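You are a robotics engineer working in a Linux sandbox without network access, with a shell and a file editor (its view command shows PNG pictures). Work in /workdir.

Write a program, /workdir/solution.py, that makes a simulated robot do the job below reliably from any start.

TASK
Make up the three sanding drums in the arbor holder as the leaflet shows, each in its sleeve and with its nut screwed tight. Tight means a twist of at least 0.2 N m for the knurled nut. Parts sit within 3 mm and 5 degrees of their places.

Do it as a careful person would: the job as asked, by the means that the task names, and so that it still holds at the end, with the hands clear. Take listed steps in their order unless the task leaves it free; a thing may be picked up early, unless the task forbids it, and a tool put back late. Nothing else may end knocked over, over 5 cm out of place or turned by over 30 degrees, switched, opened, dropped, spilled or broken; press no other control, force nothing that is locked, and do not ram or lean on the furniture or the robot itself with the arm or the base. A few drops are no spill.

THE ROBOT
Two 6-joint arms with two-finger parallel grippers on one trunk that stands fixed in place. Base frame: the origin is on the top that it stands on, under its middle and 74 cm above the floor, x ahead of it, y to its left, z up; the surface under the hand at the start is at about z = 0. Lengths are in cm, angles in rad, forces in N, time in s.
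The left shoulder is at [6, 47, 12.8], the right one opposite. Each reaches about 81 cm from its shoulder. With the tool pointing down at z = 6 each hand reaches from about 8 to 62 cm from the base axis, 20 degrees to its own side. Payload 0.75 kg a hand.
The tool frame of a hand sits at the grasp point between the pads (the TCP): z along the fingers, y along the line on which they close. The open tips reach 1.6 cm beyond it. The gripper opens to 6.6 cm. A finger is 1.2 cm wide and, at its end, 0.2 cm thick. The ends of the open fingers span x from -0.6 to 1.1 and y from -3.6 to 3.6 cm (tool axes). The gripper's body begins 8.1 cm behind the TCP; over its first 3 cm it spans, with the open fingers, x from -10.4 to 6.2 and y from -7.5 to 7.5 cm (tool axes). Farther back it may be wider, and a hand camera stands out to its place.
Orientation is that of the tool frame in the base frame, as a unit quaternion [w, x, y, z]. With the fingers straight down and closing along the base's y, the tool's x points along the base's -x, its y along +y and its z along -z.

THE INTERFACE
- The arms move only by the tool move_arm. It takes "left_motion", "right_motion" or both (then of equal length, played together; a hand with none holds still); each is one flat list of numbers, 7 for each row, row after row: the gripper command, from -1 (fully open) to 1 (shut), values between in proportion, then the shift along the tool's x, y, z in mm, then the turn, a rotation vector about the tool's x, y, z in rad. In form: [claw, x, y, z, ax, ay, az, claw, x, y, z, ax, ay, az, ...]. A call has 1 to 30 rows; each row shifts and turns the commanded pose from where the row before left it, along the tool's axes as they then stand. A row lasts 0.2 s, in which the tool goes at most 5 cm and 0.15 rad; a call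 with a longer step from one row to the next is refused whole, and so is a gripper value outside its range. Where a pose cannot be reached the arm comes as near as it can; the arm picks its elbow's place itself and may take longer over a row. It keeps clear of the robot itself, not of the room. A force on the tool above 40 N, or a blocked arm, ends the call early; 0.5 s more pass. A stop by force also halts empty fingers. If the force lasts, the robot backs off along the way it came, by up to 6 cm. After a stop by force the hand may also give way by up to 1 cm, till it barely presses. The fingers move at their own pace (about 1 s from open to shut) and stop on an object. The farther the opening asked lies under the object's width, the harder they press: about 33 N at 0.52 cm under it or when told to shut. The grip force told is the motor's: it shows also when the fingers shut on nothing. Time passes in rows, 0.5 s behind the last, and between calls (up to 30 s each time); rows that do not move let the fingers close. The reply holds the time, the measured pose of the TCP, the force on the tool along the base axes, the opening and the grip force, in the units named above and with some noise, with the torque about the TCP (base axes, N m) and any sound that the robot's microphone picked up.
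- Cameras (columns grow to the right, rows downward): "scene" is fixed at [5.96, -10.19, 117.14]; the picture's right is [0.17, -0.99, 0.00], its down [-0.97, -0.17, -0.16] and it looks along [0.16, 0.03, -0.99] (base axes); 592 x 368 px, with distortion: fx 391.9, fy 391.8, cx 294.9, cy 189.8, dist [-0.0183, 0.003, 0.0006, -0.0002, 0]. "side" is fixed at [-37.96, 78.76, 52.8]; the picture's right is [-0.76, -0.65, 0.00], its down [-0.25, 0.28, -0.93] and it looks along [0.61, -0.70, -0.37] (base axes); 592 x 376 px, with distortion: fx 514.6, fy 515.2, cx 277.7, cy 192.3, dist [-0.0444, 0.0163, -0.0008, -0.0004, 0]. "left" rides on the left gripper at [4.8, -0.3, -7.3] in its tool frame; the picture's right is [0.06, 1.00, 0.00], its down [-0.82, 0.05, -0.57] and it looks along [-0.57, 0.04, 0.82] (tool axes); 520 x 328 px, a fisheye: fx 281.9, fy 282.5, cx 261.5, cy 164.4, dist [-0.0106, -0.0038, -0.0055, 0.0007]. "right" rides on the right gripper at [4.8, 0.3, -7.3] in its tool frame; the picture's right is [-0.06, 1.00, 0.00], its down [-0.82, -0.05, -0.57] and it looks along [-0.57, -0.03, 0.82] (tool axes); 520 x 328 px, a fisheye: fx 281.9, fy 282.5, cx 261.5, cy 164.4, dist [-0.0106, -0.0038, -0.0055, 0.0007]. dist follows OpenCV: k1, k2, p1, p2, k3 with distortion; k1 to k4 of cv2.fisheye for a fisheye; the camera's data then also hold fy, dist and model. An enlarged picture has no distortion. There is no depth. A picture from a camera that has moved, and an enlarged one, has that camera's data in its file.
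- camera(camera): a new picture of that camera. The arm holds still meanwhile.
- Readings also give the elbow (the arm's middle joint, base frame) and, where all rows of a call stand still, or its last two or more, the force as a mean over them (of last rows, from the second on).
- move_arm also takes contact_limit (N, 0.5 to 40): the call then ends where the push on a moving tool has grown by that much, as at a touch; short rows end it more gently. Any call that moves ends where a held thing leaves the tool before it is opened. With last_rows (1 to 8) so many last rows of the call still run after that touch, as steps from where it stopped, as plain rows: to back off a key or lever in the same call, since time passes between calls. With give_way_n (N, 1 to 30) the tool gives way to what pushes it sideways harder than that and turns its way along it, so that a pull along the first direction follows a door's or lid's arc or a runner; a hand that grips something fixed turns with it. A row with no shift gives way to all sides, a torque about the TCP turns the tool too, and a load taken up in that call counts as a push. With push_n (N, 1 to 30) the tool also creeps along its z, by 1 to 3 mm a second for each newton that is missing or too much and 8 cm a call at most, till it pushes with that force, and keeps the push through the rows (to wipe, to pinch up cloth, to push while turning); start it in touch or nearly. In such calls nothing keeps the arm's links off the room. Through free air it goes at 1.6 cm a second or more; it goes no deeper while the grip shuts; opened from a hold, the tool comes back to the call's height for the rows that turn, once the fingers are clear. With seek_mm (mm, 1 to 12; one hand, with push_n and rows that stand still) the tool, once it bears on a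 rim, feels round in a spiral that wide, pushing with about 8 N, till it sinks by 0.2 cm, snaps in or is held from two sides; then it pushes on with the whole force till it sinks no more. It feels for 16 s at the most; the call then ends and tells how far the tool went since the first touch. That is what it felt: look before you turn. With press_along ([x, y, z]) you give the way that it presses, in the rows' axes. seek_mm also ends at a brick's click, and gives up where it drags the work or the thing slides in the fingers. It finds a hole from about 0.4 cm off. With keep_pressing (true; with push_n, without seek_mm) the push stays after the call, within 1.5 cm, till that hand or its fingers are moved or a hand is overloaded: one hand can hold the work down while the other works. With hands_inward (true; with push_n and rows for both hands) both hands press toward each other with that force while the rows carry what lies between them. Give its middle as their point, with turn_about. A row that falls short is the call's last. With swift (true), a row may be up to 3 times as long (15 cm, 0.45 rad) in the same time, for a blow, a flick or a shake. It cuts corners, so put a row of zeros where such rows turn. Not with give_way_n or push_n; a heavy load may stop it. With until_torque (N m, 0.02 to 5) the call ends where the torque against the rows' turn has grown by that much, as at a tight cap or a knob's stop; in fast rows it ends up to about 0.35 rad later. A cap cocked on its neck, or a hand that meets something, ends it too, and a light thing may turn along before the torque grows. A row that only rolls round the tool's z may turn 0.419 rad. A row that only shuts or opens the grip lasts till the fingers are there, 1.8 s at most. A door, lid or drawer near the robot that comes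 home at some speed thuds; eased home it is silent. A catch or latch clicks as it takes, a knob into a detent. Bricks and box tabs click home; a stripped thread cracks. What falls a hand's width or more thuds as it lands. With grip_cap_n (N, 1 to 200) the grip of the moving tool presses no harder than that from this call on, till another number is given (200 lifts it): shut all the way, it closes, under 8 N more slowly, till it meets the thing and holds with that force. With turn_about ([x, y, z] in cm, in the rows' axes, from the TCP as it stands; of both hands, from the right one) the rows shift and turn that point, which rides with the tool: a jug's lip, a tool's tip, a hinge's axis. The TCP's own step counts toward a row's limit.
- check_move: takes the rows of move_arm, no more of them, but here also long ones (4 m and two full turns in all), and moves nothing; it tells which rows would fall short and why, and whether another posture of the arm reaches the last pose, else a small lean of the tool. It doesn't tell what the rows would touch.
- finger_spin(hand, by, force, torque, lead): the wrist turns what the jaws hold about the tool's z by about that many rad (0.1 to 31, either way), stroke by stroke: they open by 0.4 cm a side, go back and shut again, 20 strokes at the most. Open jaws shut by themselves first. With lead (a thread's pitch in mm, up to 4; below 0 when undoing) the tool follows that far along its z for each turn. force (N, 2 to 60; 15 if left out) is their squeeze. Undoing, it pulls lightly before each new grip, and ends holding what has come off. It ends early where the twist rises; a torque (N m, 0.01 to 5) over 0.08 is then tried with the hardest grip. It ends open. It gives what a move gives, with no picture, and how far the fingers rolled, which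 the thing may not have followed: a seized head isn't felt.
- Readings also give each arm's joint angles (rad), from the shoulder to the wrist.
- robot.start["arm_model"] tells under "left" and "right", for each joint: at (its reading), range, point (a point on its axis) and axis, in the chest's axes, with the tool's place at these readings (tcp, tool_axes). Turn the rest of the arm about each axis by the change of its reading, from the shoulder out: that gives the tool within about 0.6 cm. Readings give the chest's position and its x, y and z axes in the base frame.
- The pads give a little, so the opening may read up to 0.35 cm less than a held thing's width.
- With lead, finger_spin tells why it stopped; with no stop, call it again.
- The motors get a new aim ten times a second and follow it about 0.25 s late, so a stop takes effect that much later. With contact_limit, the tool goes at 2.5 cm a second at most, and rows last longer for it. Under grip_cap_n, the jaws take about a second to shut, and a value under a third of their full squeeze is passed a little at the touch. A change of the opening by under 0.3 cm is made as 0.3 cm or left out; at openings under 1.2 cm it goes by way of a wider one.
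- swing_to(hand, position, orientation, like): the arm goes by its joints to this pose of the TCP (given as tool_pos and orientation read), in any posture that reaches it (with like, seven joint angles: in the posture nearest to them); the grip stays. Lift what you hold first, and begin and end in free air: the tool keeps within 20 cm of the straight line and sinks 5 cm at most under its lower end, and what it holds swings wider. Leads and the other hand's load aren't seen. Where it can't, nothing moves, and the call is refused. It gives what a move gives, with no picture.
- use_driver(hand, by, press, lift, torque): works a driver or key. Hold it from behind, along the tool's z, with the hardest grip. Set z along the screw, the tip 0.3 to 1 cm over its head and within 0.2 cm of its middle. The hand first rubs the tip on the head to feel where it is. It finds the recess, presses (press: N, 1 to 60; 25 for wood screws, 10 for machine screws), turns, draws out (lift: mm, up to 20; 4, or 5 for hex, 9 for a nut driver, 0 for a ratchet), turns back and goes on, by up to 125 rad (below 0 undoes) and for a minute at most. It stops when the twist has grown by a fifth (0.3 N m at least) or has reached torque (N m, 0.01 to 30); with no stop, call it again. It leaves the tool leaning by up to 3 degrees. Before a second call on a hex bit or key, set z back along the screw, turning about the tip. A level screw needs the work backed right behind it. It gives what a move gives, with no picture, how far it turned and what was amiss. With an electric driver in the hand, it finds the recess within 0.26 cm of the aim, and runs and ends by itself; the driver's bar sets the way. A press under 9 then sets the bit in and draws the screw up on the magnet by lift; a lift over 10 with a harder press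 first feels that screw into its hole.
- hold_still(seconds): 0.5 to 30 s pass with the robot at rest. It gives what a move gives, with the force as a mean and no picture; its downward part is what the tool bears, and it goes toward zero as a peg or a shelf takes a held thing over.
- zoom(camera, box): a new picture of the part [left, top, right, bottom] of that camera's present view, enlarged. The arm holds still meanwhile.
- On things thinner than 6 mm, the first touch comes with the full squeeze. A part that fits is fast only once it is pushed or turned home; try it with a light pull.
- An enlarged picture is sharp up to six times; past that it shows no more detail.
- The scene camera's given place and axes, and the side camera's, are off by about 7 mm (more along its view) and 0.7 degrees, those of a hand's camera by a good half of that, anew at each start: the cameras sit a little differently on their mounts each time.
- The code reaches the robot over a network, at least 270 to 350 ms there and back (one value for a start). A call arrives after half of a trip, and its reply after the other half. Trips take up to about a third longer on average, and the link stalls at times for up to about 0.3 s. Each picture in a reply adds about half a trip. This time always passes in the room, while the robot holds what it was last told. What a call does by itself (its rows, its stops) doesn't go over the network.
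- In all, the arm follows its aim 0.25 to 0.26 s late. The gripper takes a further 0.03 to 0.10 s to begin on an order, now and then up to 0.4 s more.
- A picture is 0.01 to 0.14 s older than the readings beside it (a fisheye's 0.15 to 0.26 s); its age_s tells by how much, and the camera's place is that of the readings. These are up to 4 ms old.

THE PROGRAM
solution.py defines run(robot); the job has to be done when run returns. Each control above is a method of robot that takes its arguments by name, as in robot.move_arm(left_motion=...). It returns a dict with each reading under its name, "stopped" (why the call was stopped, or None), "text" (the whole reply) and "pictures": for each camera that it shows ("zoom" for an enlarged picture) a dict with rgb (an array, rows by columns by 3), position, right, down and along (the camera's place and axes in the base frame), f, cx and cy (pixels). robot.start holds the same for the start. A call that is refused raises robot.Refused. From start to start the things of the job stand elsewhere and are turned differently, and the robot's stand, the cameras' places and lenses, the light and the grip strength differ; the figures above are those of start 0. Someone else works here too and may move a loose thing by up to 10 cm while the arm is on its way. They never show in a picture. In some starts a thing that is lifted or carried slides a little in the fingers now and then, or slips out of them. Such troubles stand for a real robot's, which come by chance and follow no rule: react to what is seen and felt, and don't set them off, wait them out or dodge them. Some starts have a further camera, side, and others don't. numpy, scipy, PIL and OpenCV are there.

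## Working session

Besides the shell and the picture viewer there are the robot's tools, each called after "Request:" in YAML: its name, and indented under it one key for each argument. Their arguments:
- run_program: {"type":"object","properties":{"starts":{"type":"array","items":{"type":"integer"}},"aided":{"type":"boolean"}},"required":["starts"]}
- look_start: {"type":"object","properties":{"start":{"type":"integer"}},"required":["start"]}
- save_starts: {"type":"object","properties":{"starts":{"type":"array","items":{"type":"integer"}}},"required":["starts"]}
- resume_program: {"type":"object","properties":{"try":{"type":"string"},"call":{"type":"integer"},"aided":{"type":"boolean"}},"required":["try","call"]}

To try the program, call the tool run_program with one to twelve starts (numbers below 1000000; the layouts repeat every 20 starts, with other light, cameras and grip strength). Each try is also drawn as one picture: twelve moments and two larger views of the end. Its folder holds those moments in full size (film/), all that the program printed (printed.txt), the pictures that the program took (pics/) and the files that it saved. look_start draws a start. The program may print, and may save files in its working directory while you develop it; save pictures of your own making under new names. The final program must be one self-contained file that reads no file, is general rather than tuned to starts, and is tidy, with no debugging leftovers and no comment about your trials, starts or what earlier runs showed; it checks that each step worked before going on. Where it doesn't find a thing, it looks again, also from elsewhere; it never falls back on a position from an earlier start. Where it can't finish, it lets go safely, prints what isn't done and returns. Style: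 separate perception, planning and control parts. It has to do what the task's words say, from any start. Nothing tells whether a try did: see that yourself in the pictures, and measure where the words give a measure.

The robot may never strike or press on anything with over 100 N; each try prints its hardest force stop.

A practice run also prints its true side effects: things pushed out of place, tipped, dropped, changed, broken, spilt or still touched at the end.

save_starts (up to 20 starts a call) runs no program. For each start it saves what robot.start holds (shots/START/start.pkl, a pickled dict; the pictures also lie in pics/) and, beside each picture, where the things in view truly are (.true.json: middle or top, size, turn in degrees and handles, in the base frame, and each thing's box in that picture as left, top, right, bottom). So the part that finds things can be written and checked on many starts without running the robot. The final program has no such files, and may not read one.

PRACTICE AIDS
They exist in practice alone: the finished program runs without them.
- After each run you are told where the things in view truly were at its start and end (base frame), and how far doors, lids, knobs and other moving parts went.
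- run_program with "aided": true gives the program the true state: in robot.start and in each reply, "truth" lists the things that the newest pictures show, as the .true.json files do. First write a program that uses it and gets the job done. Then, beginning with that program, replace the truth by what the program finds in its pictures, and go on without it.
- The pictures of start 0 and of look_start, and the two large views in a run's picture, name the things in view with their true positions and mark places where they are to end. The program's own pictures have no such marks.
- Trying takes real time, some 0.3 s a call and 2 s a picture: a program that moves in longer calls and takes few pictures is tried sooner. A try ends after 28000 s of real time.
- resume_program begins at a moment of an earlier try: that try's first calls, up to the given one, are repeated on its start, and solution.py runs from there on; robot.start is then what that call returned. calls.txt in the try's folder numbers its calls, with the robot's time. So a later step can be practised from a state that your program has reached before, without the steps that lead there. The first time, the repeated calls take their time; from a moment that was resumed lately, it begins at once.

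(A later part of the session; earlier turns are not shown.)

```bash
cd /workdir && wc -l src/*.py && cat src/a_base.py src/b_shapes.py
```

```text
  120 src/a_base.py
  308 src/b_shapes.py
  258 src/c_vision.py
  143 src/d_arm.py
  148 src/e_survey.py
  265 src/f_plan.py
  226 src/g_hand.py
  497 src/h_job.py
 1965 total
"""Makes up three sanding drums in the arbor holder: arbors, drums, sleeves, nuts.

Lengths are in cm and angles in rad.  The world frame is the base frame as the scene camera
sees it; each arm is calibrated against the holder, which is screwed to the table.
"""
import itertools
import math
from dataclasses import dataclass, field, replace

import cv2
import numpy as np
from scipy.optimize import least_squares
from scipy.spatial import ConvexHull
from scipy.spatial.transform import Rotation

# ======================================================================================
# Geometry
# ======================================================================================

UP = np.array([0.0, 0.0, 1.0])
SIDES = ('left', 'right')


def rot_x(angle):
    c, s = math.cos(angle), math.sin(angle)
    return np.array([[1, 0, 0], [0, c, -s], [0, s, c]])


def rot_y(angle):
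    c, s = math.cos(angle), math.sin(angle)
    return np.array([[c, 0, s], [0, 1, 0], [-s, 0, c]])


def rot_z(angle):
    c, s = math.cos(angle), math.sin(angle)
    return np.array([[c, -s, 0], [s, c, 0], [0, 0, 1]])


def from_rotvec(vector):
    return cv2.Rodrigues(np.array(vector, float))[0]


def to_rotvec(matrix):
    return Rotation.from_matrix(matrix).as_rotvec()


def unit(vectors):
    return vectors / (np.linalg.norm(vectors, axis=-1, keepdims=True) + 1e-12)


def wrap(angle, period=2 * math.pi):
    return (angle + period / 2) % period - period / 2


def span(half_width, step):
    """Evenly spaced values from -half_width to half_width, zero among them."""
    count = int(round(half_width / step))
    return np.arange(-count, count + 1) * step


class Pose:
    """A rigid transform: position p and axes R."""

    def __init__(self, p=(0, 0, 0), R=None):
        self.p = np.array(p, float)
        self.R = np.eye(3) if R is None else R

    def __matmul__(self, other):
        return Pose(self.p + self.R @ other.p, self.R @ other.R)

    def inverse(self):
        return Pose(-self.p @ self.R, self.R.T)

    def outer(self, points):
        """Points of this frame, given in the parent frame."""
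        return np.asarray(points, float) @ self.R.T + self.p

    def inner(self, points):
        """Points of the parent frame, given in this frame."""
        return (np.asarray(points, float) - self.p) @ self.R

    def shifted(self, shift):
        return Pose(self.p + shift, self.R)

    def raised(self, height):
        return self.shifted(UP * height)

    def nudged(self, step):
        """Moved by a shift and a rotation vector, both along its own axes."""
        return self @ Pose(step[:3], from_rotvec(step[3:]))

    def step_to(self, other):
        """The nudge that leads to another pose."""
        return np.r_[self.inner(other.p), to_rotvec(self.R.T @ other.R)]

    def towards(self, other, share):
        return self.nudged(self.step_to(other) * share)

    @property
    def yaw(self):
        return math.atan2(-self.R[0, 1], self.R[1, 1])

    @property
    def tilt(self):
        return math.acos(min(1.0, max(-1.0, self.R[2, 2])))


class Trouble(Exception):
    """A step did not work out."""


def flat_pose(x, y, z=0.0, yaw=0.0):
    return Pose((x, y, z), rot_z(yaw))


def hand_down(yaw, pitch=0.0):
    """Tool axes with the fingers down; a pitch leans the fingers away from the camera's side."""
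    return rot_z(yaw) @ np.diag([-1.0, 1.0, -1.0]) @ rot_y(-pitch)


# ======================================================================================
# Shapes of the things
# ======================================================================================

ANY_EDGE, WOOD_EDGE, HOLE_EDGE = range(3)


@dataclass
class Outline:
    """Sample points on the edges of a shape, with the way along and out of each edge."""
    points: np.ndarray
    along: np.ndarray
    outward: np.ndarray
    cue: np.ndarray
    group: np.ndarray

    def __getitem__(self, keep):
        return Outline(self.points[keep], self.along[keep], self.outward[keep], self.cue[keep],
                       self.group[keep])


def join(outlines):
    """One outline from several; each keeps a group number of its own."""
    return Outline(*(np.concatenate([getattr(o, name) for o in outlines])
                     for name in ('points', 'along', 'outward', 'cue')),
                   np.concatenate([np.full(len(o.cue), k) for k, o in enumerate(outlines)]))


def line_edge(start, end, outward, spacing, cue=ANY_EDGE, trim=0.0):
    start, end = np.array(start, float), np.array(end, float)
    count = max(2, int(np.linalg.norm(end - start) / spacing))
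    share = trim + (1 - 2 * trim) * (np.arange(count) + 0.5) / count
    return Outline(start + share[:, None] * (end - start), np.tile(unit(end - start), (count, 1)),
                   np.tile(np.array(outward, float), (count, 1)), np.full(count, cue),
                   np.zeros(count, int))


def ring_edge(radius, height, spacing, cue=ANY_EDGE):
    count = max(16, int(2 * math.pi * radius / spacing))
    angle = np.arange(count) * 2 * math.pi / count
    out = np.c_[np.cos(angle), np.sin(angle), np.zeros(count)]
    return Outline(out * radius + UP * height, np.cross(UP, out), out, np.full(count, cue),
                   np.zeros(count, int))


def hexagon(apothem, height, turn=0.0):
    """Corners of a hexagon; unturned, a corner lies on the x axis."""
    angle = turn + np.arange(7) * math.pi / 3
    radius = apothem / math.cos(math.pi / 6)
    return np.c_[radius * np.cos(angle), radius * np.sin(angle), np.full(7, height)]


class Block:
    """A wooden block, perhaps with hexagonal holes in its top."""

    def __init__(self, low, high, holes=(), apothem=0.0):
        self.low, self.high = np.array(low, float), np.array(high, float)
        self.holes, self.apothem = holes, apothem
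        self.spacing = 0.25

    def outline(self, eye):
        edges = []
        for axis, sides in itertools.product(range(3), itertools.product((0, 1), repeat=2)):
            start, outward, facing = self.low.copy(), np.zeros(3), []
            for other, side in zip([k for k in range(3) if k != axis], sides):
                start[other] = (self.low, self.high)[side][other]
                outward[other] = 2 * side - 1
                facing.append((eye[other] - start[other]) * outward[other] > 0)
            if facing[0] != facing[1]:
                end = start.copy()
                end[axis] = self.high[axis]
                edges.append(line_edge(start, end, outward, self.spacing, WOOD_EDGE))
        for y in self.holes:
            corners = hexagon(self.apothem, 0.0)
            for a, b in zip(corners[:-1], corners[1:]):
                centre = np.array([0, y, self.high[2]])
                edges.append(line_edge(centre + a, centre + b, a + b, 0.2, HOLE_EDGE, 0.15))
        return join(edges)

    def hides(self, eye, points, margin):
        corners = np.array(list(itertools.product(*zip(self.low, self.high))))
        return Hull(corners).hides(eye, points, -margin)

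    def distance(self, points):
        beyond = np.maximum(self.low - points, points - self.high)
        return np.linalg.norm(np.maximum(beyond, 0), axis=-1) + np.minimum(beyond.max(-1), 0)


class Turned:
    """A solid of revolution about z, with its foot at z = 0.

    profile: (height, radius) from the foot up; bore: the radius of a hole through it;
    rings: the (height, radius) of edges that show; walls: (from, to, radius) of outlines that show;
    roughness: how wavy its edges are.
    """

    def __init__(self, profile, bore=-1.0, rings=(), walls=(), spacing=0.1, roughness=0.0):
        self.heights, self.radii = np.array(profile, float).T
        self.bore, self.rings, self.walls = bore, rings, walls
        self.spacing, self.roughness = spacing, roughness
        self.height, self.radius = self.heights[-1], self.radii.max()

    def outline(self, eye):
        edges = [ring_edge(radius, height, self.spacing) for height, radius in self.rings]
        edges += self.straight_edges(eye)
        outline = join(edges)
        return outline[~self.hides(eye, outline.points)]

    def straight_edges(self, eye):
        edges, bearing, away = [], math.atan2(eye[1], eye[0]), math.hypot(eye[0], eye[1])
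        for (low, high, radius), side in itertools.product(self.walls, (-1, 1)):
            if away > radius * 1.05:
                out = rot_z(bearing + side * math.acos(radius / away))[:, 0]
                edges.append(line_edge(out * radius + UP * low, out * radius + UP * high, out,
                                       self.spacing))
        return edges

    def hides(self, eye, points, margin=-0.02):
        """Which of the points lie behind the solid, seen from the eye."""
        way = unit(eye - points)
        middle = np.maximum(np.sum((UP * self.height / 2 - points) * way, axis=1), 0)
        extent = math.hypot(self.height / 2, self.radius) + 0.3
        first = np.maximum(middle - extent, 0.05)[:, None]
        travel = first + np.linspace(0, 1, 90) ** 1.5 * ((middle + extent)[:, None] - first)
        probes = points[:, None] + travel[..., None] * way[:, None]
        z, r = probes[..., 2], np.hypot(probes[..., 0], probes[..., 1])
        return np.any((z > -margin) & (z < self.height + margin) & (r > self.bore - margin)
                      & (r < np.interp(z, self.heights, self.radii) + margin), axis=1)

    def distance(self, points):
        radial = np.hypot(points[..., 0], points[..., 1]) - self.radius
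        axial = np.maximum(-points[..., 2], points[..., 2] - self.height)
        return (np.hypot(np.maximum(radial, 0), np.maximum(axial, 0))
                + np.minimum(np.maximum(radial, axial), 0))


class Squashed:
    """A soft turned part, pressed oval along its y to this share of its width."""

    def __init__(self, shape, share):
        self.shape, self.height, self.roughness = shape, shape.height, shape.roughness
        self.scale = np.array([1.0, share, 1.0])

    def outline(self, eye):
        outline = self.shape.outline(eye / self.scale)
        outline.points *= self.scale
        outline.along *= self.scale
        return outline


class Shank:
    """The hexagonal foot of an arbor, which alone shows how the arbor is turned."""

    @staticmethod
    def outline(eye):
        corners, edges = hexagon(SHANK_APOTHEM, SHANK_BEVEL), []
        normals = unit((corners[:-1] + corners[1:]) * (1, 1, 0))
        facing = normals @ eye > SHANK_APOTHEM
        for k, corner in enumerate(corners[:-1]):
            if facing[k] or facing[k - 1]:
                edges.append(line_edge(corner, corner + UP * (SHANK - SHANK_BEVEL), corner * (1, 1, 0), 0.06))
            if facing[k]:
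                edges.append(line_edge(corner, corners[k + 1], normals[k], 0.025, trim=0.1))
        outline = join(edges)
        return outline[~ARBOR.hides(eye, outline.points, 0.03)]


class Hull:
    """The convex hull of some points."""

    def __init__(self, points):
        faces = ConvexHull(points).equations
        self.normals, self.offsets = faces[:, :3], faces[:, 3]

    def hides(self, eye, points, margin):
        start = points @ self.normals.T + self.offsets - margin
        change = (eye - points) @ self.normals.T
        crossing = -start / np.where(np.abs(change) < 1e-9, 1e-9, change)
        entry = np.where(change < 0, crossing, 0).max(axis=1)
        return np.maximum(entry, 0) < np.where(change >= 0, crossing, 1).min(axis=1)


KINDS = ('arbor', 'drum', 'sleeve', 'nut')
SIZES = ('small', 'medium', 'large')
HOLDER_TOP = 3.16
HOLES = dict(zip(SIZES, (9.5, 0.0, -9.5)))
HOLDER = Block((-5.1, -14, 0.06), (3.9, 14, HOLDER_TOP), tuple(HOLES.values()), 0.522)
RACK = Block((-1.8, -8, 0), (1.8, 8, 2.8))
RACK_SLOTS = [Pose((0, y, 0.4)) for y in (5.5, 0.0, -5.5)]
LEAFLET = Block((0, -21, 0), (8, 21, 29.8))
LEAFLET_LEAN = 0.47

SHANK, SHANK_APOTHEM, SHANK_BEVEL = 2.4, 0.5, 0.2
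COLLAR_TOP, ARBOR_HEIGHT, SHAFT_RADIUS = 2.7, 9.2, 0.4
DRUM_HEIGHT, FLANGE, SLEEVE_HEIGHT, NUT_HEIGHT = 5.3, 0.2, 5.0, 1.4
DRUM_RADII = dict(zip(SIZES, (1.25, 1.9, 2.5)))


def drum_shape(radius):
    flange, shoulder, top, bore = radius + 0.245, DRUM_HEIGHT - 0.3, radius - 0.2, 0.44
    return Turned([(0, flange), (FLANGE, flange), (FLANGE, radius), (shoulder, radius), (DRUM_HEIGHT, top)], bore,
                  [(FLANGE, flange), (FLANGE, radius), (shoulder, radius), (DRUM_HEIGHT, top), (DRUM_HEIGHT, bore)],
                  [(FLANGE, shoulder, radius)], 0.1)


def sleeve_shape(radius):
    inner, outer = radius + 0.04, radius + 0.247
    return Turned([(0, outer), (SLEEVE_HEIGHT, outer)], inner,
                  [(0, outer), (SLEEVE_HEIGHT, outer), (SLEEVE_HEIGHT, inner)],
                  [(0, SLEEVE_HEIGHT, outer)], 0.12)


ARBOR = Turned([(0, 0.4), (SHANK_BEVEL, 0.48), (SHANK, 0.48), (SHANK, 1.1), (2.66, 1.1), (2.66, SHAFT_RADIUS),
                (8.92, SHAFT_RADIUS), (9.04, 0.31), (ARBOR_HEIGHT, 0.3)], -1.0,
               [(2.67, 1.095), (COLLAR_TOP, SHAFT_RADIUS), (7.757, SHAFT_RADIUS), (ARBOR_HEIGHT, 0.3)],
               [(COLLAR_TOP, 8.9, SHAFT_RADIUS)], 0.05)
DRUMS = {size: drum_shape(radius) for size, radius in DRUM_RADII.items()}
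SLEEVES = {size: sleeve_shape(radius) for size, radius in DRUM_RADII.items()}
NUT = Turned([(0, 0.95), (0.4, 0.95), (0.4, 1.3), (1.33, 1.3), (NUT_HEIGHT, 1.23)], 0.435,
             [(0, 0.95), (0.4, 1.31), (NUT_HEIGHT, 1.23), (NUT_HEIGHT, 0.435)], [(0.4, 1.3, 1.31)], 0.07, 0.08)

THREAD_LEAD = 0.125

MAST = (Turned([(0, 5.2), (5, 5.2)]), Turned([(0, 3.2), (70, 3.2)]))
ARM_BASE = Turned([(0, 10), (9, 10)])

# The gripper in its tool frame.  A finger, by sections: z, x from, x to, inner face, outer face.
FULL_GAP = 6.6
FINGER = np.array([(1.6, -0.2, 0.8, 0, 0.2), (0, -0.5, 1.1, 0.08, 0.9), (-1.5, -0.8, 1.5, 0.16, 1.6),
                   (-4, -1.6, 2.3, 0.35, 2.8), (-6.4, -2.6, 2.6, 0.8, 2.8), (-8.1, -2.6, 2.6, 0.8, 2.8)])
GRIPPER_BLOCKS = [((-2.6, -7.5, -11.5), (2.6, 7.5, -8.1)), ((-10.4, -2.8, -15.5), (-2.6, 2.8, -9)),
                  ((2.6, -1.6, -10.5), (6.2, 1.6, -7)), ((-3.5, -3.5, -23), (3.5, 3.5, -11.5))]


def finger_points(gap, side, sections=FINGER):
    return np.array([(x, side * (gap / 2 + y), z) for z, x0, x1, y0, y1 in sections
                     for x in (x0, x1) for y in (y0, y1)])


def block_points(low, high, spacing=1.8):
    """Points all over the faces of a box."""
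    ticks = [np.linspace(a, b, int((b - a) / spacing) + 2) for a, b in zip(low, high)]
    points = np.stack(np.meshgrid(*ticks), axis=-1).reshape(-1, 3)
    return points[np.any(np.isclose(points, low) | np.isclose(points, high), axis=1)]


@dataclass(eq=False)
class Part:
    """A part of the sets; the pose is that of the middle of its foot, or None while it is missing."""
    kind: str
    size: str
    shape: Turned
    pose: Pose = None
    fitted: bool = False
    tight: bool = False
    last_place: tuple = (0.0, 0.0, 0.0)
    mishaps: list = field(default_factory=list)

    def __str__(self):
        return f'{self.size} {self.kind}'.strip()

    def lose(self, place):
        self.pose, self.last_place, self.fitted = None, place, False
        if self.kind in ('arbor', 'nut'):
            self.size = ''


class Bench:
    """What is known to stand on the table."""

    def __init__(self):
        self.furniture, self.mast = {}, Pose()
        self.parts = [part for size in SIZES for part in (
            Part('arbor', '', ARBOR), Part('drum', size, DRUMS[size]),
            Part('sleeve', size, SLEEVES[size]), Part('nut', '', NUT))]

    @property
    def holder(self):
        return self.furniture[HOLDER]

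    def missing(self):
        return [part for part in self.parts if part.pose is None]

    def solids(self, without=()):
        return ([(shape, self.mast) for shape in MAST] + list(self.furniture.items())
                + [(part.shape, part.pose) for part in self.parts if part.pose and part not in without])

    def clearance(self, points, without=()):
        """How far points are from all that stands on the table."""
        return np.min([shape.distance(pose.inner(points)) for shape, pose in self.solids(without)], axis=0)

    def loose(self, kind, size):
        return [part for part in self.parts
                if part.kind == kind and part.size in ('', size) and part.pose and not part.fitted]

    def stack(self, size):
        return {part.kind: part for part in self.parts if part.fitted and part.size == size}

    def lacking(self, kind):
        """The sizes whose sets still lack this kind of part."""
        return [size for size in SIZES if kind not in self.stack(size)]

    def seat(self, kind, size):
        """Where a part of the set of this size belongs."""
        if kind == 'arbor':
            return self.holder @ Pose((0, HOLES[size], HOLDER_TOP - SHANK))
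        height = {'drum': 0.0, 'sleeve': FLANGE, 'nut': DRUM_HEIGHT}[kind]
        return self.stack(size)['arbor'].pose @ Pose(UP * (COLLAR_TOP + height))
```

```bash
cd /workdir && cat src/c_vision.py
```

```text
# ======================================================================================
# Perception: pictures and the fitting of shapes to them
# ======================================================================================

class Picture:
    """A picture with its lens; 'given' is the camera's pose as told, 'pose' the best known one."""

    def __init__(self, shot):
        self.colours = cv2.GaussianBlur(np.asarray(shot['rgb'], np.float32), (0, 0), 0.7)
        axes = np.array([shot['right'], shot['down'], shot['along']], float).T
        self.given = self.pose = Pose(shot['position'], Rotation.from_matrix(axes).as_matrix())
        self.focal = np.array([shot['f'], shot.get('fy', shot['f'])], float)
        self.centre = np.array([shot['cx'], shot['cy']], float)
        self.size = np.array(self.colours.shape[1::-1])
        self.fisheye = shot.get('model') == 'fisheye'
        self.dist = shot.get('dist')
        self.screens, self.grains = [], {}
        colours = self.colours[::4, ::4].reshape(-1, 3)
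        self.table = np.median(colours[warmth(colours) < np.percentile(warmth(colours), 6) + 0.06], axis=0)

    def tint(self, colours):
        """How much warmer colours are than the table, which is the bluest thing in view."""
        return warmth(colours) - warmth(self.table)

    def project(self, points):
        local = self.pose.inner(points)
        x, y, z = local[..., 0], local[..., 1], local[..., 2]
        if self.fisheye:
            radius = np.hypot(x, y) + 1e-9
            angle = np.minimum(np.arctan2(radius, z), 1.5)
            gain = angle * np.polyval([*self.dist[::-1], 1], angle ** 2) / radius
            x, y = x * gain, y * gain
        else:
            x, y = x / np.maximum(z, 1e-3), y / np.maximum(z, 1e-3)
            if self.dist is not None:
                k1, k2, p1, p2, k3 = self.dist
                r2 = np.minimum(x * x + y * y, 2.0)
                gain = 1 + r2 * (k1 + r2 * (k2 + r2 * k3))
                x, y = (x * gain + 2 * p1 * x * y + p2 * (r2 + 2 * x * x),
                        y * gain + 2 * p2 * x * y + p1 * (r2 + 2 * y * y))
        return np.stack([x, y], axis=-1) * self.focal + self.centre

    def scale_at(self, point):
        """Pixels per cm at a point."""
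        return self.focal[0] / np.linalg.norm(point - self.pose.p, axis=-1)

    def holds(self, pixels, margin=0):
        return np.all((pixels >= margin) & (pixels <= self.size - 1 - margin), axis=-1)

    def sees(self, points):
        """Which points are in the picture and not behind a known thing."""
        seen = self.holds(self.project(points), 3)
        for shape, pose in self.screens:
            seen &= ~shape.hides(pose.inner(self.pose.p), pose.inner(points), 0.12)
        return seen

    def grain(self, sigma, faint):
        """The directions of the picture's edges, blurred by sigma pixels."""
        if (sigma, faint) not in self.grains:
            self.grains[sigma, faint] = cv2.GaussianBlur(edge_directions(self.colours, faint), (0, 0), sigma)
        return self.grains[sigma, faint]

    def box_round(self, points, margin):
        """The part of the picture that holds the points, for an enlargement."""
        pixels = self.project(points)
        low = np.clip(pixels.min(0) - margin, 0, self.size - 21)
        high = np.clip(pixels.max(0) + margin, low + 20, self.size)
        return [float(v) for v in (*low, *high)]


def sample(image, pixels):
    """The image's values at a two-dimensional array of pixel places."""
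    chunks = [cv2.remap(image, np.ascontiguousarray(pixels[k:k + 30000], np.float32), None,
                        cv2.INTER_LINEAR, borderMode=cv2.BORDER_REPLICATE)
              for k in range(0, len(pixels), 30000)]
    return np.concatenate(chunks)


def edge_directions(colours, faint):
    """At each pixel a vector at twice the angle of the edge's normal, about 1 long unless it is faint."""
    shades = np.log(colours + 25)
    dx, dy = (cv2.Sobel(shades, cv2.CV_32F, *order) for order in ((1, 0), (0, 1)))
    tensor = np.dstack([(dx * dx - dy * dy).sum(-1), (2 * dx * dy).sum(-1)])
    return tensor / (np.linalg.norm(tensor, axis=-1, keepdims=True) + faint)


def warmth(colours):
    """How much redder than blue colours are."""
    return (colours[..., 0] - colours[..., 2]) / (colours[..., 0] + colours[..., 2] + 10)


def edge_normals(picture, pose, outline):
    """Where the outline's points show, and the outward normals of its edges there."""
    pixels = picture.project(pose.outer(outline.points))
    along = picture.project(pose.outer(outline.points + outline.along * 0.01)) - pixels
    normals = unit(np.c_[-along[:, 1], along[:, 0]])
    out = picture.project(pose.outer(outline.points + outline.outward * 0.01)) - pixels
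    return pixels, normals * np.where(np.sum(normals * out, axis=1) < 0, -1, 1)[:, None]


def match_edges(picture, pose, outline, reach):
    """Finds, within reach (pixels) of each outline point, the edge that answers to its cue."""
    pixels, normals = edge_normals(picture, pose, outline)
    offsets = span(reach + 4, 0.5)
    places = pixels[:, None] + offsets[:, None] * normals[:, None]
    along = np.c_[-normals[:, 1], normals[:, 0]][:, None]
    profile = sum(sample(picture.colours, places + k * along) for k in (-1, 0, 1)) / 3
    inside, outside = profile[:, :-12], profile[:, 12:]
    step = profile[:, 8:-4] - profile[:, 4:-8]
    offsets, places = offsets[6:-6], places[:, 6:-6]
    cue = outline.cue[:, None]
    brighter = step.mean(-1)
    strength = np.select([cue == ANY_EDGE, cue == WOOD_EDGE],
                         [np.linalg.norm(step, axis=-1) / math.sqrt(3), -brighter], brighter)
    fitting = np.select(
        [cue == WOOD_EDGE, cue == HOLE_EDGE],
        [(picture.tint(inside) > 0.17) & (picture.tint(outside) < 0.1) & (warmth(inside) > warmth(outside) + 0.13),
         inside.mean(-1) < 0.6 * outside.mean(-1)], True)
    before, here, after = strength[:, :-2], strength[:, 1:-1], strength[:, 2:]
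    level = (inside.mean(-1) + outside.mean(-1))[:, 1:-1] / 2
    peak = ((here >= before) & (here > after) & (here > 2.0 + 0.025 * level) & fitting[:, 1:-1]
            & picture.holds(places[:, 1:-1], 3))
    merit = np.where(peak, np.sqrt(np.abs(here)) / (1 + (offsets[1:-1] / reach) ** 2), 0)
    rows, best = np.arange(len(pixels)), merit.argmax(axis=1)
    a, b, c = before[rows, best], here[rows, best], after[rows, best]
    offset = offsets[1:-1][best] + 0.25 * np.clip((a - c) / (a - 2 * b + c - 1e-6), -1, 1)
    return pixels + normals * offset[:, None], normals, peak[rows, best]


@dataclass
class Fit:
    """A fitted pose, what the pictures alone tell about it, and how well they bear it out."""
    pose: Pose
    information: np.ndarray
    gradient: np.ndarray
    expected: int
    found: int

    @property
    def support(self):
        return self.found / max(self.expected, 1)


def visible_outline(picture, shape, pose):
    outline = shape.outline(pose.inner(picture.pose.p))
    return outline[picture.sees(pose.outer(outline.points))]


def fit_shape(pictures, shape, start, spread, reaches, prior=None):
    """Fits a shape's pose to the edges in the pictures.

    spread: how far the pose may be from the prior (six sigmas along the shape's axes, or a
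    covariance); reaches: how far (cm) edges are looked for, round by round.
    """
    spread = np.asarray(spread, float)
    stiffness = np.linalg.inv(spread if spread.ndim == 2 else np.diag(spread ** 2))
    prior, pose = prior or start, start
    fit = Fit(pose, np.zeros((6, 6)), np.zeros(6), 0, 0)
    for reach in reaches:
        matches, expected = [], 0
        for picture in pictures:
            outline = visible_outline(picture, shape, pose)
            if len(outline.cue):
                scale = np.median(picture.scale_at(pose.outer(outline.points)))
                width = max(2.0, reach * scale)
                edges, normals, found = match_edges(picture, pose, outline, width)
                matches.append((picture, outline.points[found], edges[found], normals[found], width))
                expected += len(found)
        if sum(len(m[1]) for m in matches) < 8:
            return Fit(pose, np.zeros((6, 6)), np.zeros(6), expected, 0)
        widths = np.concatenate([np.full(len(m[1]), m[4]) for m in matches])

        def misses(at):
            return np.concatenate([np.sum((pic.project(at.outer(points)) - edges) * normals, axis=1)
                                   for pic, points, edges, normals, _ in matches])

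        for _ in range(4):
            miss = misses(pose)
            slope = np.stack([misses(pose.nudged(k * 1e-4)) - miss for k in np.eye(6)], 1) * 1e4
            weight = 1 / (1 + (miss / (0.25 * widths)) ** 2) / (0.35 * widths) ** 2
            information, gradient = slope.T @ (slope * weight[:, None]), slope.T @ (miss * weight)
            step = np.linalg.solve(information + stiffness, stiffness @ pose.step_to(prior) - gradient)
            pose = pose.nudged(step)
        close = np.abs(miss + slope @ step) < np.maximum(1.0, 0.4 * widths)
        fit = Fit(pose, information, gradient + information @ step, expected, int(close.sum()))
    return fit


def edge_scores(picture, shape, pose, steps, blur, faint=0.15):
    """How well the shape's edges lie on the picture's, for each nudge of the pose."""
    outline = visible_outline(picture, shape, pose)
    if len(outline.cue) < 10:
        return np.zeros(len(steps))
    outline = outline[::max(1, len(outline.cue) // 150)]
    _, normals = edge_normals(picture, pose, outline)
    sigma = max(0.6, blur * np.median(picture.scale_at(pose.outer(outline.points))))
    tensor = picture.grain(round(sigma, 1), faint)
    doubled = np.c_[normals[:, 0] ** 2 - normals[:, 1] ** 2, 2 * normals[:, 0] * normals[:, 1]]
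    pixels = picture.project(pose.outer(nudge_points(outline.points, steps)))
    return np.mean(np.sum(sample(tensor, pixels) * doubled, axis=-1) * picture.holds(pixels), axis=1)


def nudge_points(points, steps):
    """The points as they lie after each of the nudges."""
    turns = Rotation.from_rotvec(steps[:, 3:]).as_matrix()
    return np.einsum('kij,nj->kni', turns, points) + steps[:, None, :3]


def nudge_grid(x=(0,), y=(0,), z=(0,), about_x=(0,), about_y=(0,), about_z=(0,)):
    return np.stack(np.meshgrid(x, y, z, about_x, about_y, about_z), axis=-1).reshape(-1, 6).astype(float)


def best_fit(picture, shape, guess, steps, blur, spread, tries=3):
    """Fits the shape at a guess and at the most promising of its nudges, and gives the best fit."""
    scores, starts = edge_scores(picture, shape, guess, steps, blur), [guess]
    ends = nudge_points(np.array([UP * 0, UP * shape.height]), steps)
    for _ in range(tries):
        best = int(scores.argmax())
        starts.append(guess.nudged(steps[best]))
        scores[np.linalg.norm(ends - ends[best], axis=-1).max(axis=1) < 2.5 * blur] = -1
    reaches = np.maximum((2 * blur, blur, 0.05, 0.03), shape.roughness)
    return max((fit_shape([picture], shape, start, spread, reaches, guess) for start in starts),
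               key=lambda fit: fit.found)


def locate_standing(picture, shape, guess, reach, height_doubt=0.15, lean_doubt=0.004):
    """Fits a part that stands upright within reach of a guess."""
    step = max(0.06, reach / 20)
    steps = nudge_grid(x=span(reach, step), y=span(reach, step))
    return best_fit(picture, shape, guess, steps, step,
                    (reach, reach, height_doubt, lean_doubt, lean_doubt, 1e-4))


def locate_held(picture, shape, guess, pivot, width):
    """Fits a part between the fingers, which close along its y at the pivot's height.

    width: 1 for a search round the guess, more for a part that may have slid far.
    """
    step = 0.1 * math.sqrt(width)
    steps = nudge_grid(x=span(0.4 * width, step), z=span(0.8 * width, step), about_y=span(0.21 * width, 0.3 * step))
    steps[:, 0] -= pivot * np.sin(steps[:, 4])
    steps[:, 2] += pivot * (1 - np.cos(steps[:, 4]))
    swing = np.eye(6)
    swing[0, 4], swing[1, 3] = -pivot, pivot
    doubt = (0.2 * width, 0.04, 0.2 * width, 0.008, 0.08 * width, 1e-4)
    return best_fit(picture, shape, guess, steps, 0.8 * step, swing @ np.diag(np.square(doubt)) @ swing.T)


SHANK_TURNS = np.radians(np.arange(-30, 30, 1.5))


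def shank_scores(picture, pose):
    """How well a held arbor's hexagon shows at each of the turns."""
    scores = []
    for turn in SHANK_TURNS:
        steps = nudge_grid(y=span(0.02, 0.01), z=span(0.12, 0.02)) @ np.kron(np.eye(2), rot_z(turn))
        scores.append(edge_scores(picture, Shank, pose.nudged((0, 0, 0, 0, 0, turn)), steps, 0.0, 0.02).max())
    return np.array(scores)
```

```bash
cd /workdir && cat src/d_arm.py src/e_survey.py
```

```text
# ======================================================================================
# Perception: where an arm and its camera truly are
# ======================================================================================

class Linkage:
    """The kinematics of one arm as its motors read it, with six joint angles."""

    MOVING = [0, 1, 3, 4, 5, 6]
    FLANGE = np.array([[0.0, 0, 1], [0, 1, 0], [-1, 0, 0]])

    def __init__(self, start, side):
        model = start['arm_model'][side]
        points, axes = np.array(model['point']), np.array(model['axis'])
        at = np.array(model['at'])[self.MOVING]
        mirror = np.sign(axes[0, 2])
        self.signs = np.array([mirror, 1, 1, mirror, 1, mirror])
        self.limits = np.sort(np.array(model['range'])[self.MOVING] * self.signs[:, None], axis=1)
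        self.shoulder = points[1] + np.array(start['chest position'])
        self.upper_arm = (points[3] - points[1]) @ (rot_z(at[0] * mirror) @ rot_y(at[1]))
        self.forearm = np.linalg.norm(points[5] - points[3])
        self.hand = np.linalg.norm(np.array(model['tcp']) - points[5])
        self.upper_length = np.linalg.norm(self.upper_arm)
        self.crank = math.atan2(self.upper_arm[0], self.upper_arm[2])

    def elbow(self, q):
        return self.shoulder + rot_z(q[0]) @ rot_y(q[1]) @ self.upper_arm

    def tool(self, q):
        forearm = rot_z(q[0]) @ rot_y(q[1] + q[2] - math.pi / 2)
        axes = forearm @ rot_x(q[3]) @ rot_y(q[4]) @ rot_x(q[5]) @ self.FLANGE
        return Pose(self.elbow(q) + forearm[:, 0] * self.forearm + axes[:, 2] * self.hand, axes)

    def joints(self, tool):
        """The elbow-up joint angles of a tool pose, or None out of reach."""
        wrist = tool.p - tool.R[:, 2] * self.hand - self.shoulder
        out, far, upper = math.hypot(wrist[0], wrist[1]), np.linalg.norm(wrist), self.upper_length
        if not 5 < far < upper + self.forearm:
            return None
        lean = (math.atan2(out, wrist[2])
                - math.acos((upper ** 2 + far ** 2 - self.forearm ** 2) / (2 * upper * far)))
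        waist, lift = math.atan2(wrist[1], wrist[0]), lean - self.crank
        bend = math.atan2(out - upper * math.sin(lean), wrist[2] - upper * math.cos(lean)) - lift
        m = (rot_z(waist) @ rot_y(lift + bend - math.pi / 2)).T @ tool.R @ self.FLANGE.T
        return np.array([waist, lift, bend, math.atan2(m[1, 0], -m[2, 0]),
                         math.acos(min(1.0, max(-1.0, m[0, 0]))), math.atan2(m[0, 1], m[0, 2])])

    def jacobian(self, q, point=(0, 0, 0)):
        """How a point that rides with the tool moves with each joint."""
        here = self.tool(q).outer(point)
        return np.array([self.tool(q + k * 1e-5).outer(point) - here for k in np.eye(6)]).T * 1e5

    def read(self, angles, position):
        """Joint angles from a reading, sharpened by the more finely read tool position."""
        q = np.array(angles)[self.MOVING] * self.signs
        slope = self.jacobian(q)
        return q + slope.T @ np.linalg.solve(slope @ slope.T + 150 * np.eye(3),
                                             np.array(position) - self.tool(q).p)


class Calibration:
    """The true poses of a tool and its camera, from the joint readings.

    The unknowns are the pose of the arm's foot, the joints' zero errors, the sag of the links
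    and the seat of the camera.  They are fitted to all views of the holder so far.
    """

    FOOT, ZEROS, SEAT, SAG = slice(0, 6), slice(6, 12), slice(12, 18), slice(18, 21)
    SPREAD = np.r_[2.0, 2.0, 0.5, 0.005, 0.005, 0.03, 0.001, 0.02, 0.02, 0.06, 0.06, 0.06,
                   0.5, 0.5, 0.5, 0.008, 0.008, 0.008, 0.01, 0.01, 0.01]
    SCATTER = np.diag(np.r_[[0.012] * 3, [0.0005] * 3] ** 2)

    def __init__(self, linkage, mount):
        self.linkage, self.mount = linkage, mount
        self.values = np.zeros(len(self.SPREAD))
        self.covariance = np.diag(self.SPREAD ** 2)
        self.views = []

    def joint_errors(self, q, values):
        upper, fore = math.sin(q[1] + self.linkage.crank), math.sin(q[1] + q[2])
        hand = math.sin(q[1] + q[2] + q[4])
        sag = values[self.SAG]
        return values[self.ZEROS] + [0, sag[0] * (upper - 0.5), sag[1] * (fore - 1), 0, sag[2] * hand, 0]

    def foot(self, values):
        shoulder = Pose(self.linkage.shoulder)
        return shoulder.nudged(values[self.FOOT]) @ shoulder.inverse()

    def tool(self, q, values=None):
        values = self.values if values is None else values
        return self.foot(values) @ self.linkage.tool(q + self.joint_errors(q, values))

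    def seat(self, values=None):
        """The camera's pose in the tool frame."""
        return self.mount.nudged((self.values if values is None else values)[self.SEAT])

    def camera(self, q, values=None):
        return self.tool(q, values) @ self.seat(values)

    def joints(self, tool):
        """The readings at which the tool truly has this pose, or None out of reach."""
        true = self.linkage.joints(self.foot(self.values).inverse() @ tool)
        if true is None:
            return None
        return true - self.joint_errors(true - self.values[self.ZEROS], self.values)

    def joints_of(self, picture):
        return self.linkage.joints(picture.given @ self.mount.inverse())

    def spread_of(self, q, thing):
        """The covariance of where a thing that stands at a known pose seems to be."""
        seen = self.camera(q).inverse() @ thing
        slope = np.array([thing.step_to(self.camera(q, self.values + k * 1e-5) @ seen)
                          for k in np.eye(len(self.values))]).T * 1e5
        return slope @ self.covariance @ slope.T

    def add_view(self, q, holder, fit):
        """Takes in a fit of the holder, made with the camera's pose as known so far."""
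        information = fit.information + 0.01 * np.eye(6)
        seen = self.camera(q).inverse() @ fit.pose
        lever = self.lever(seen)
        covariance = np.linalg.inv(information) + lever @ self.SCATTER @ lever.T
        variances, directions = np.linalg.eigh(covariance)
        whiten = (directions / np.sqrt(np.maximum(variances, 1e-9))).T
        self.views.append((q, seen, holder, whiten, np.linalg.solve(information, fit.gradient)))
        self.refit()

    @staticmethod
    def lever(seen):
        """How a nudge of the camera shows as a nudge of a thing that it sees."""
        return np.array([seen.step_to(Pose().nudged(k * 1e-5) @ seen) for k in np.eye(6)]).T * 1e5

    def misses(self, values):
        each = [whiten @ (seen.step_to(self.camera(q, values).inverse() @ holder) + offset)
                for q, seen, holder, whiten, offset in self.views]
        return np.concatenate([*each, values / self.SPREAD])

    def refit(self):
        result = least_squares(self.misses, self.values, x_scale=self.SPREAD, loss='soft_l1',
                               f_scale=3.0, max_nfev=5)
        self.values = result.x
        self.covariance = np.linalg.inv(result.jac.T @ result.jac + np.diag(0.1 / self.SPREAD ** 2))


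# ======================================================================================
# Perception: what stands on the table
# ======================================================================================

WORK_LOW, WORK_HIGH = np.array([-10.0, -58.0]), np.array([70.0, 58.0])


def ground_grid(low, high, step, height):
    """Points of a level plane; rows run along x and columns along y."""
    xs, ys = (np.arange(a, b, step) for a, b in zip(low, high))
    return np.stack(np.meshgrid(xs, ys, [height], indexing='ij'), axis=-1)[:, :, 0]


def seen_ground(picture, height):
    """Points of the work area that lie in a picture."""
    points = ground_grid(WORK_LOW, WORK_HIGH, 1.0, height).reshape(-1, 3)
    return points[picture.holds(picture.project(points))]


def tile_boxes(picture, width=50.0, overlap=9.0):
    """Overlapping parts of a picture, each about so many cm wide, that cover the work area."""
    pixels = picture.project(seen_ground(picture, 2.0))
    scale = picture.focal[0] / picture.pose.p[2]
    size, lap = width * scale * picture.size / picture.size[0], overlap * scale
    corners = itertools.product(*(np.linspace(a, b - side, math.ceil((b - a - lap) / (side - lap)))
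                                  for a, b, side in zip(pixels.min(0), pixels.max(0), size)))
    return [[float(v) for v in (*corner, *(corner + size))] for corner in corners
            if np.any(np.all(np.abs(pixels - corner - size / 2) < size / 2 - lap, axis=1))]


def find_patch(picture, mask, height, half, sides):
    """The score and pose of the level rectangle that the mask fills best, but not beyond these sides."""
    step, gap, band = 0.25, 2, 6
    rows, columns = (int(round(h / step)) for h in half)
    boxes = {'inside': (-rows, rows, -columns, columns),
             'near': (-rows - gap - band, -rows - gap, -columns, columns),
             'far': (rows + gap, rows + gap + band, -columns, columns),
             'right': (-rows, rows, -columns - gap - band, -columns - gap),
             'left': (-rows, rows, columns + gap, columns + gap + band)}
    edge_x, edge_y = rows + gap + band, columns + gap + band
    grid, best = ground_grid(WORK_LOW + (15, 0), WORK_HIGH, step, height), (-1.0, None)
    for yaw in span(0.45, 0.025):
        points = flat_pose(0, 0, 0, yaw).outer(grid)
        pixels = picture.project(points)
        sums = cv2.integral(sample(mask.astype(np.float32), pixels) * picture.holds(pixels))

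        def corner(x, y):
            return sums[edge_x + x:sums.shape[0] - edge_x + x, edge_y + y:sums.shape[1] - edge_y + y]

        means = {name: (corner(x1, y1) - corner(x0, y1) - corner(x1, y0) + corner(x0, y0)) / (x1 - x0) / (y1 - y0)
                 for name, (x0, x1, y0, y1) in boxes.items()}
        beyond = np.array([means[side] for side in sides])
        scores = means['inside'] - (beyond.max(0) + beyond.mean(0)) / 2
        x, y = np.unravel_index(scores.argmax(), scores.shape)
        if scores[x, y] > best[0]:
            best = scores[x, y], flat_pose(*points[x + edge_x, y + edge_y, :2] - step / 2, 0.0, yaw)
    return best


def find_furniture(picture):
    """Rough poses of the holder, the rack and the leaflet; None for what does not show."""
    tint, light = picture.tint(picture.colours), picture.colours.sum(-1) / picture.table.sum()
    wood, paper = (tint > 0.2) & (light > 0.9), (tint > 0.06) & (light > 1.25)
    width = int(2.6 * picture.focal[0] / picture.pose.p[2]) | 1
    closed = cv2.morphologyEx(np.uint8(wood), cv2.MORPH_CLOSE, np.ones((width, width)))
    poses = []
    for block, mask in ((HOLDER, wood), (RACK, closed)):
        score, pose = find_patch(picture, mask, block.high[2] - 0.5, (block.high - block.low)[:2] / 2,
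                                 ('near', 'far', 'left', 'right'))
        trace('patch', score, pose)
        poses.append(pose @ Pose(-(block.high + block.low) * (0.5, 0.5, 0)) if score > 0.45 else None)
    score, pose = find_patch(picture, paper, 0.0, (1.0, LEAFLET.high[1]), ('near', 'left', 'right'))
    trace('patch', score, pose)
    return poses + [pose @ Pose((-1.3, 0, 0), rot_y(LEAFLET_LEAN)) if score > 0.45 else None]


def locate_block(picture, block, guess, height_doubt):
    """Fits a block that stands on the table."""
    return fit_shape([picture], block, guess, (1, 1, height_doubt, 1e-4, 1e-4, 0.05), (1.2, 0.7, 0.4, 0.2, 0.12))


def ring_kernels(radius, step):
    """Filters that answer to a circle's edge in a field of doubled edge directions."""
    x, y = np.meshgrid(*[span(radius + 2 * step, step)] * 2)
    weight = np.exp(-0.5 * ((np.hypot(x, y) - radius) / (0.6 * step)) ** 2)
    angle = 2 * np.arctan2(y, x)
    return [(weight * part(angle) / weight.sum()).astype(np.float32) for part in (np.cos, np.sin)]


def ring_peaks(picture, shapes, step=0.1):
    """(shape, foot) wherever the rings on top of one of the shapes seem to show."""
    peaks = []
    for height in {shape.height for shape in shapes}:
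        ground = seen_ground(picture, height)[:, :2]
        if len(ground) < 20:
            continue
        grid = ground_grid(ground.min(0) - 1, ground.max(0) + 1, step, height)
        pixels = picture.project(grid)
        grain = edge_directions(sample(picture.colours, pixels), 0.15) * picture.holds(pixels)[..., None]
        for shape in shapes:
            if shape.height == height:
                radii = [radius for z, radius in shape.rings if z > height - 0.35]
                scores = sum(cv2.filter2D(np.float32(grain[..., k]), -1, kernel) for radius in radii
                             for k, kernel in enumerate(ring_kernels(radius, step))) / len(radii)
                tops = np.argwhere((scores > 0.25) & (scores >= cv2.dilate(scores, np.ones((15, 15)))))
                tops = sorted(map(tuple, tops), key=lambda top: -scores[top])[:6]
                peaks += [(shape, grid[top] - UP * height) for top in tops]
    return peaks


def colours_agree(picture, part):
    """Whether a standing part has the colours of its kind on top, and the table round it."""
    def circle(radius, height=part.shape.height):
        pixels = picture.project(part.pose.outer(ring_edge(radius, height, 0.2).points))
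        return sample(picture.colours, pixels[:, None])[:, 0]

    def shade(radius):
        return np.median(circle(radius).sum(-1)) / picture.table.sum()

    def tint(radius):
        return np.median(picture.tint(circle(radius)))

    if np.mean(picture.tint(circle(part.shape.radius + 0.8, 0.0)) < 0.07) < 0.25:
        return False
    rim = max(tint(radius) for radius in part.shape.radius - np.arange(0.1, 0.45, 0.1))
    if part.kind == 'drum':
        return rim < 0.25 and tint(0.8) > 0.05 and shade(0.2) < 0.7 * shade(0.8) and shade(0.8) < 1.0
    if part.kind == 'nut':
        return tint(0.8) > 0.4 and shade(0.8) > 0.55 and shade(0.2) < 0.85 * shade(0.8)
    return rim > 0.25 and shade(part.shape.bore - 0.3) < shade(part.shape.bore + 0.1)


def find_standing(pictures, bench):
    """Looks for the missing parts where nothing else is known to be, and notes those that it finds."""
    sightings, kinds = [], {part.shape: part for part in bench.missing() if part.kind != 'arbor'}
    for picture in pictures:
        for shape, foot in ring_peaks(picture, list(kinds)):
            if bench.clearance(foot + UP * 0.7) > shape.radius - 0.6 and colours_agree(
                    picture, replace(kinds[shape], pose=Pose(foot))):
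                fit = fit_shape([picture], shape, Pose(foot), (0.3, 0.3, 0.1, 1e-3, 1e-3, 1e-4),
                                (0.25, 0.15, 0.1 + shape.roughness))
                whole = len(shape.outline(fit.pose.inner(picture.pose.p)).cue)
                sightings.append((fit.found / max(fit.expected, 0.85 * whole), shape, fit.pose))
    for support, shape, pose in sorted(sightings, key=lambda sighting: -sighting[0]):
        takers = [part for part in bench.missing() if part.shape is shape]
        if support > 0.6 and takers and bench.clearance(pose.p + UP * 0.7) > shape.radius - 0.6:
            takers[0].pose = pose
            trace('found', takers[0], pose.p, support)
```

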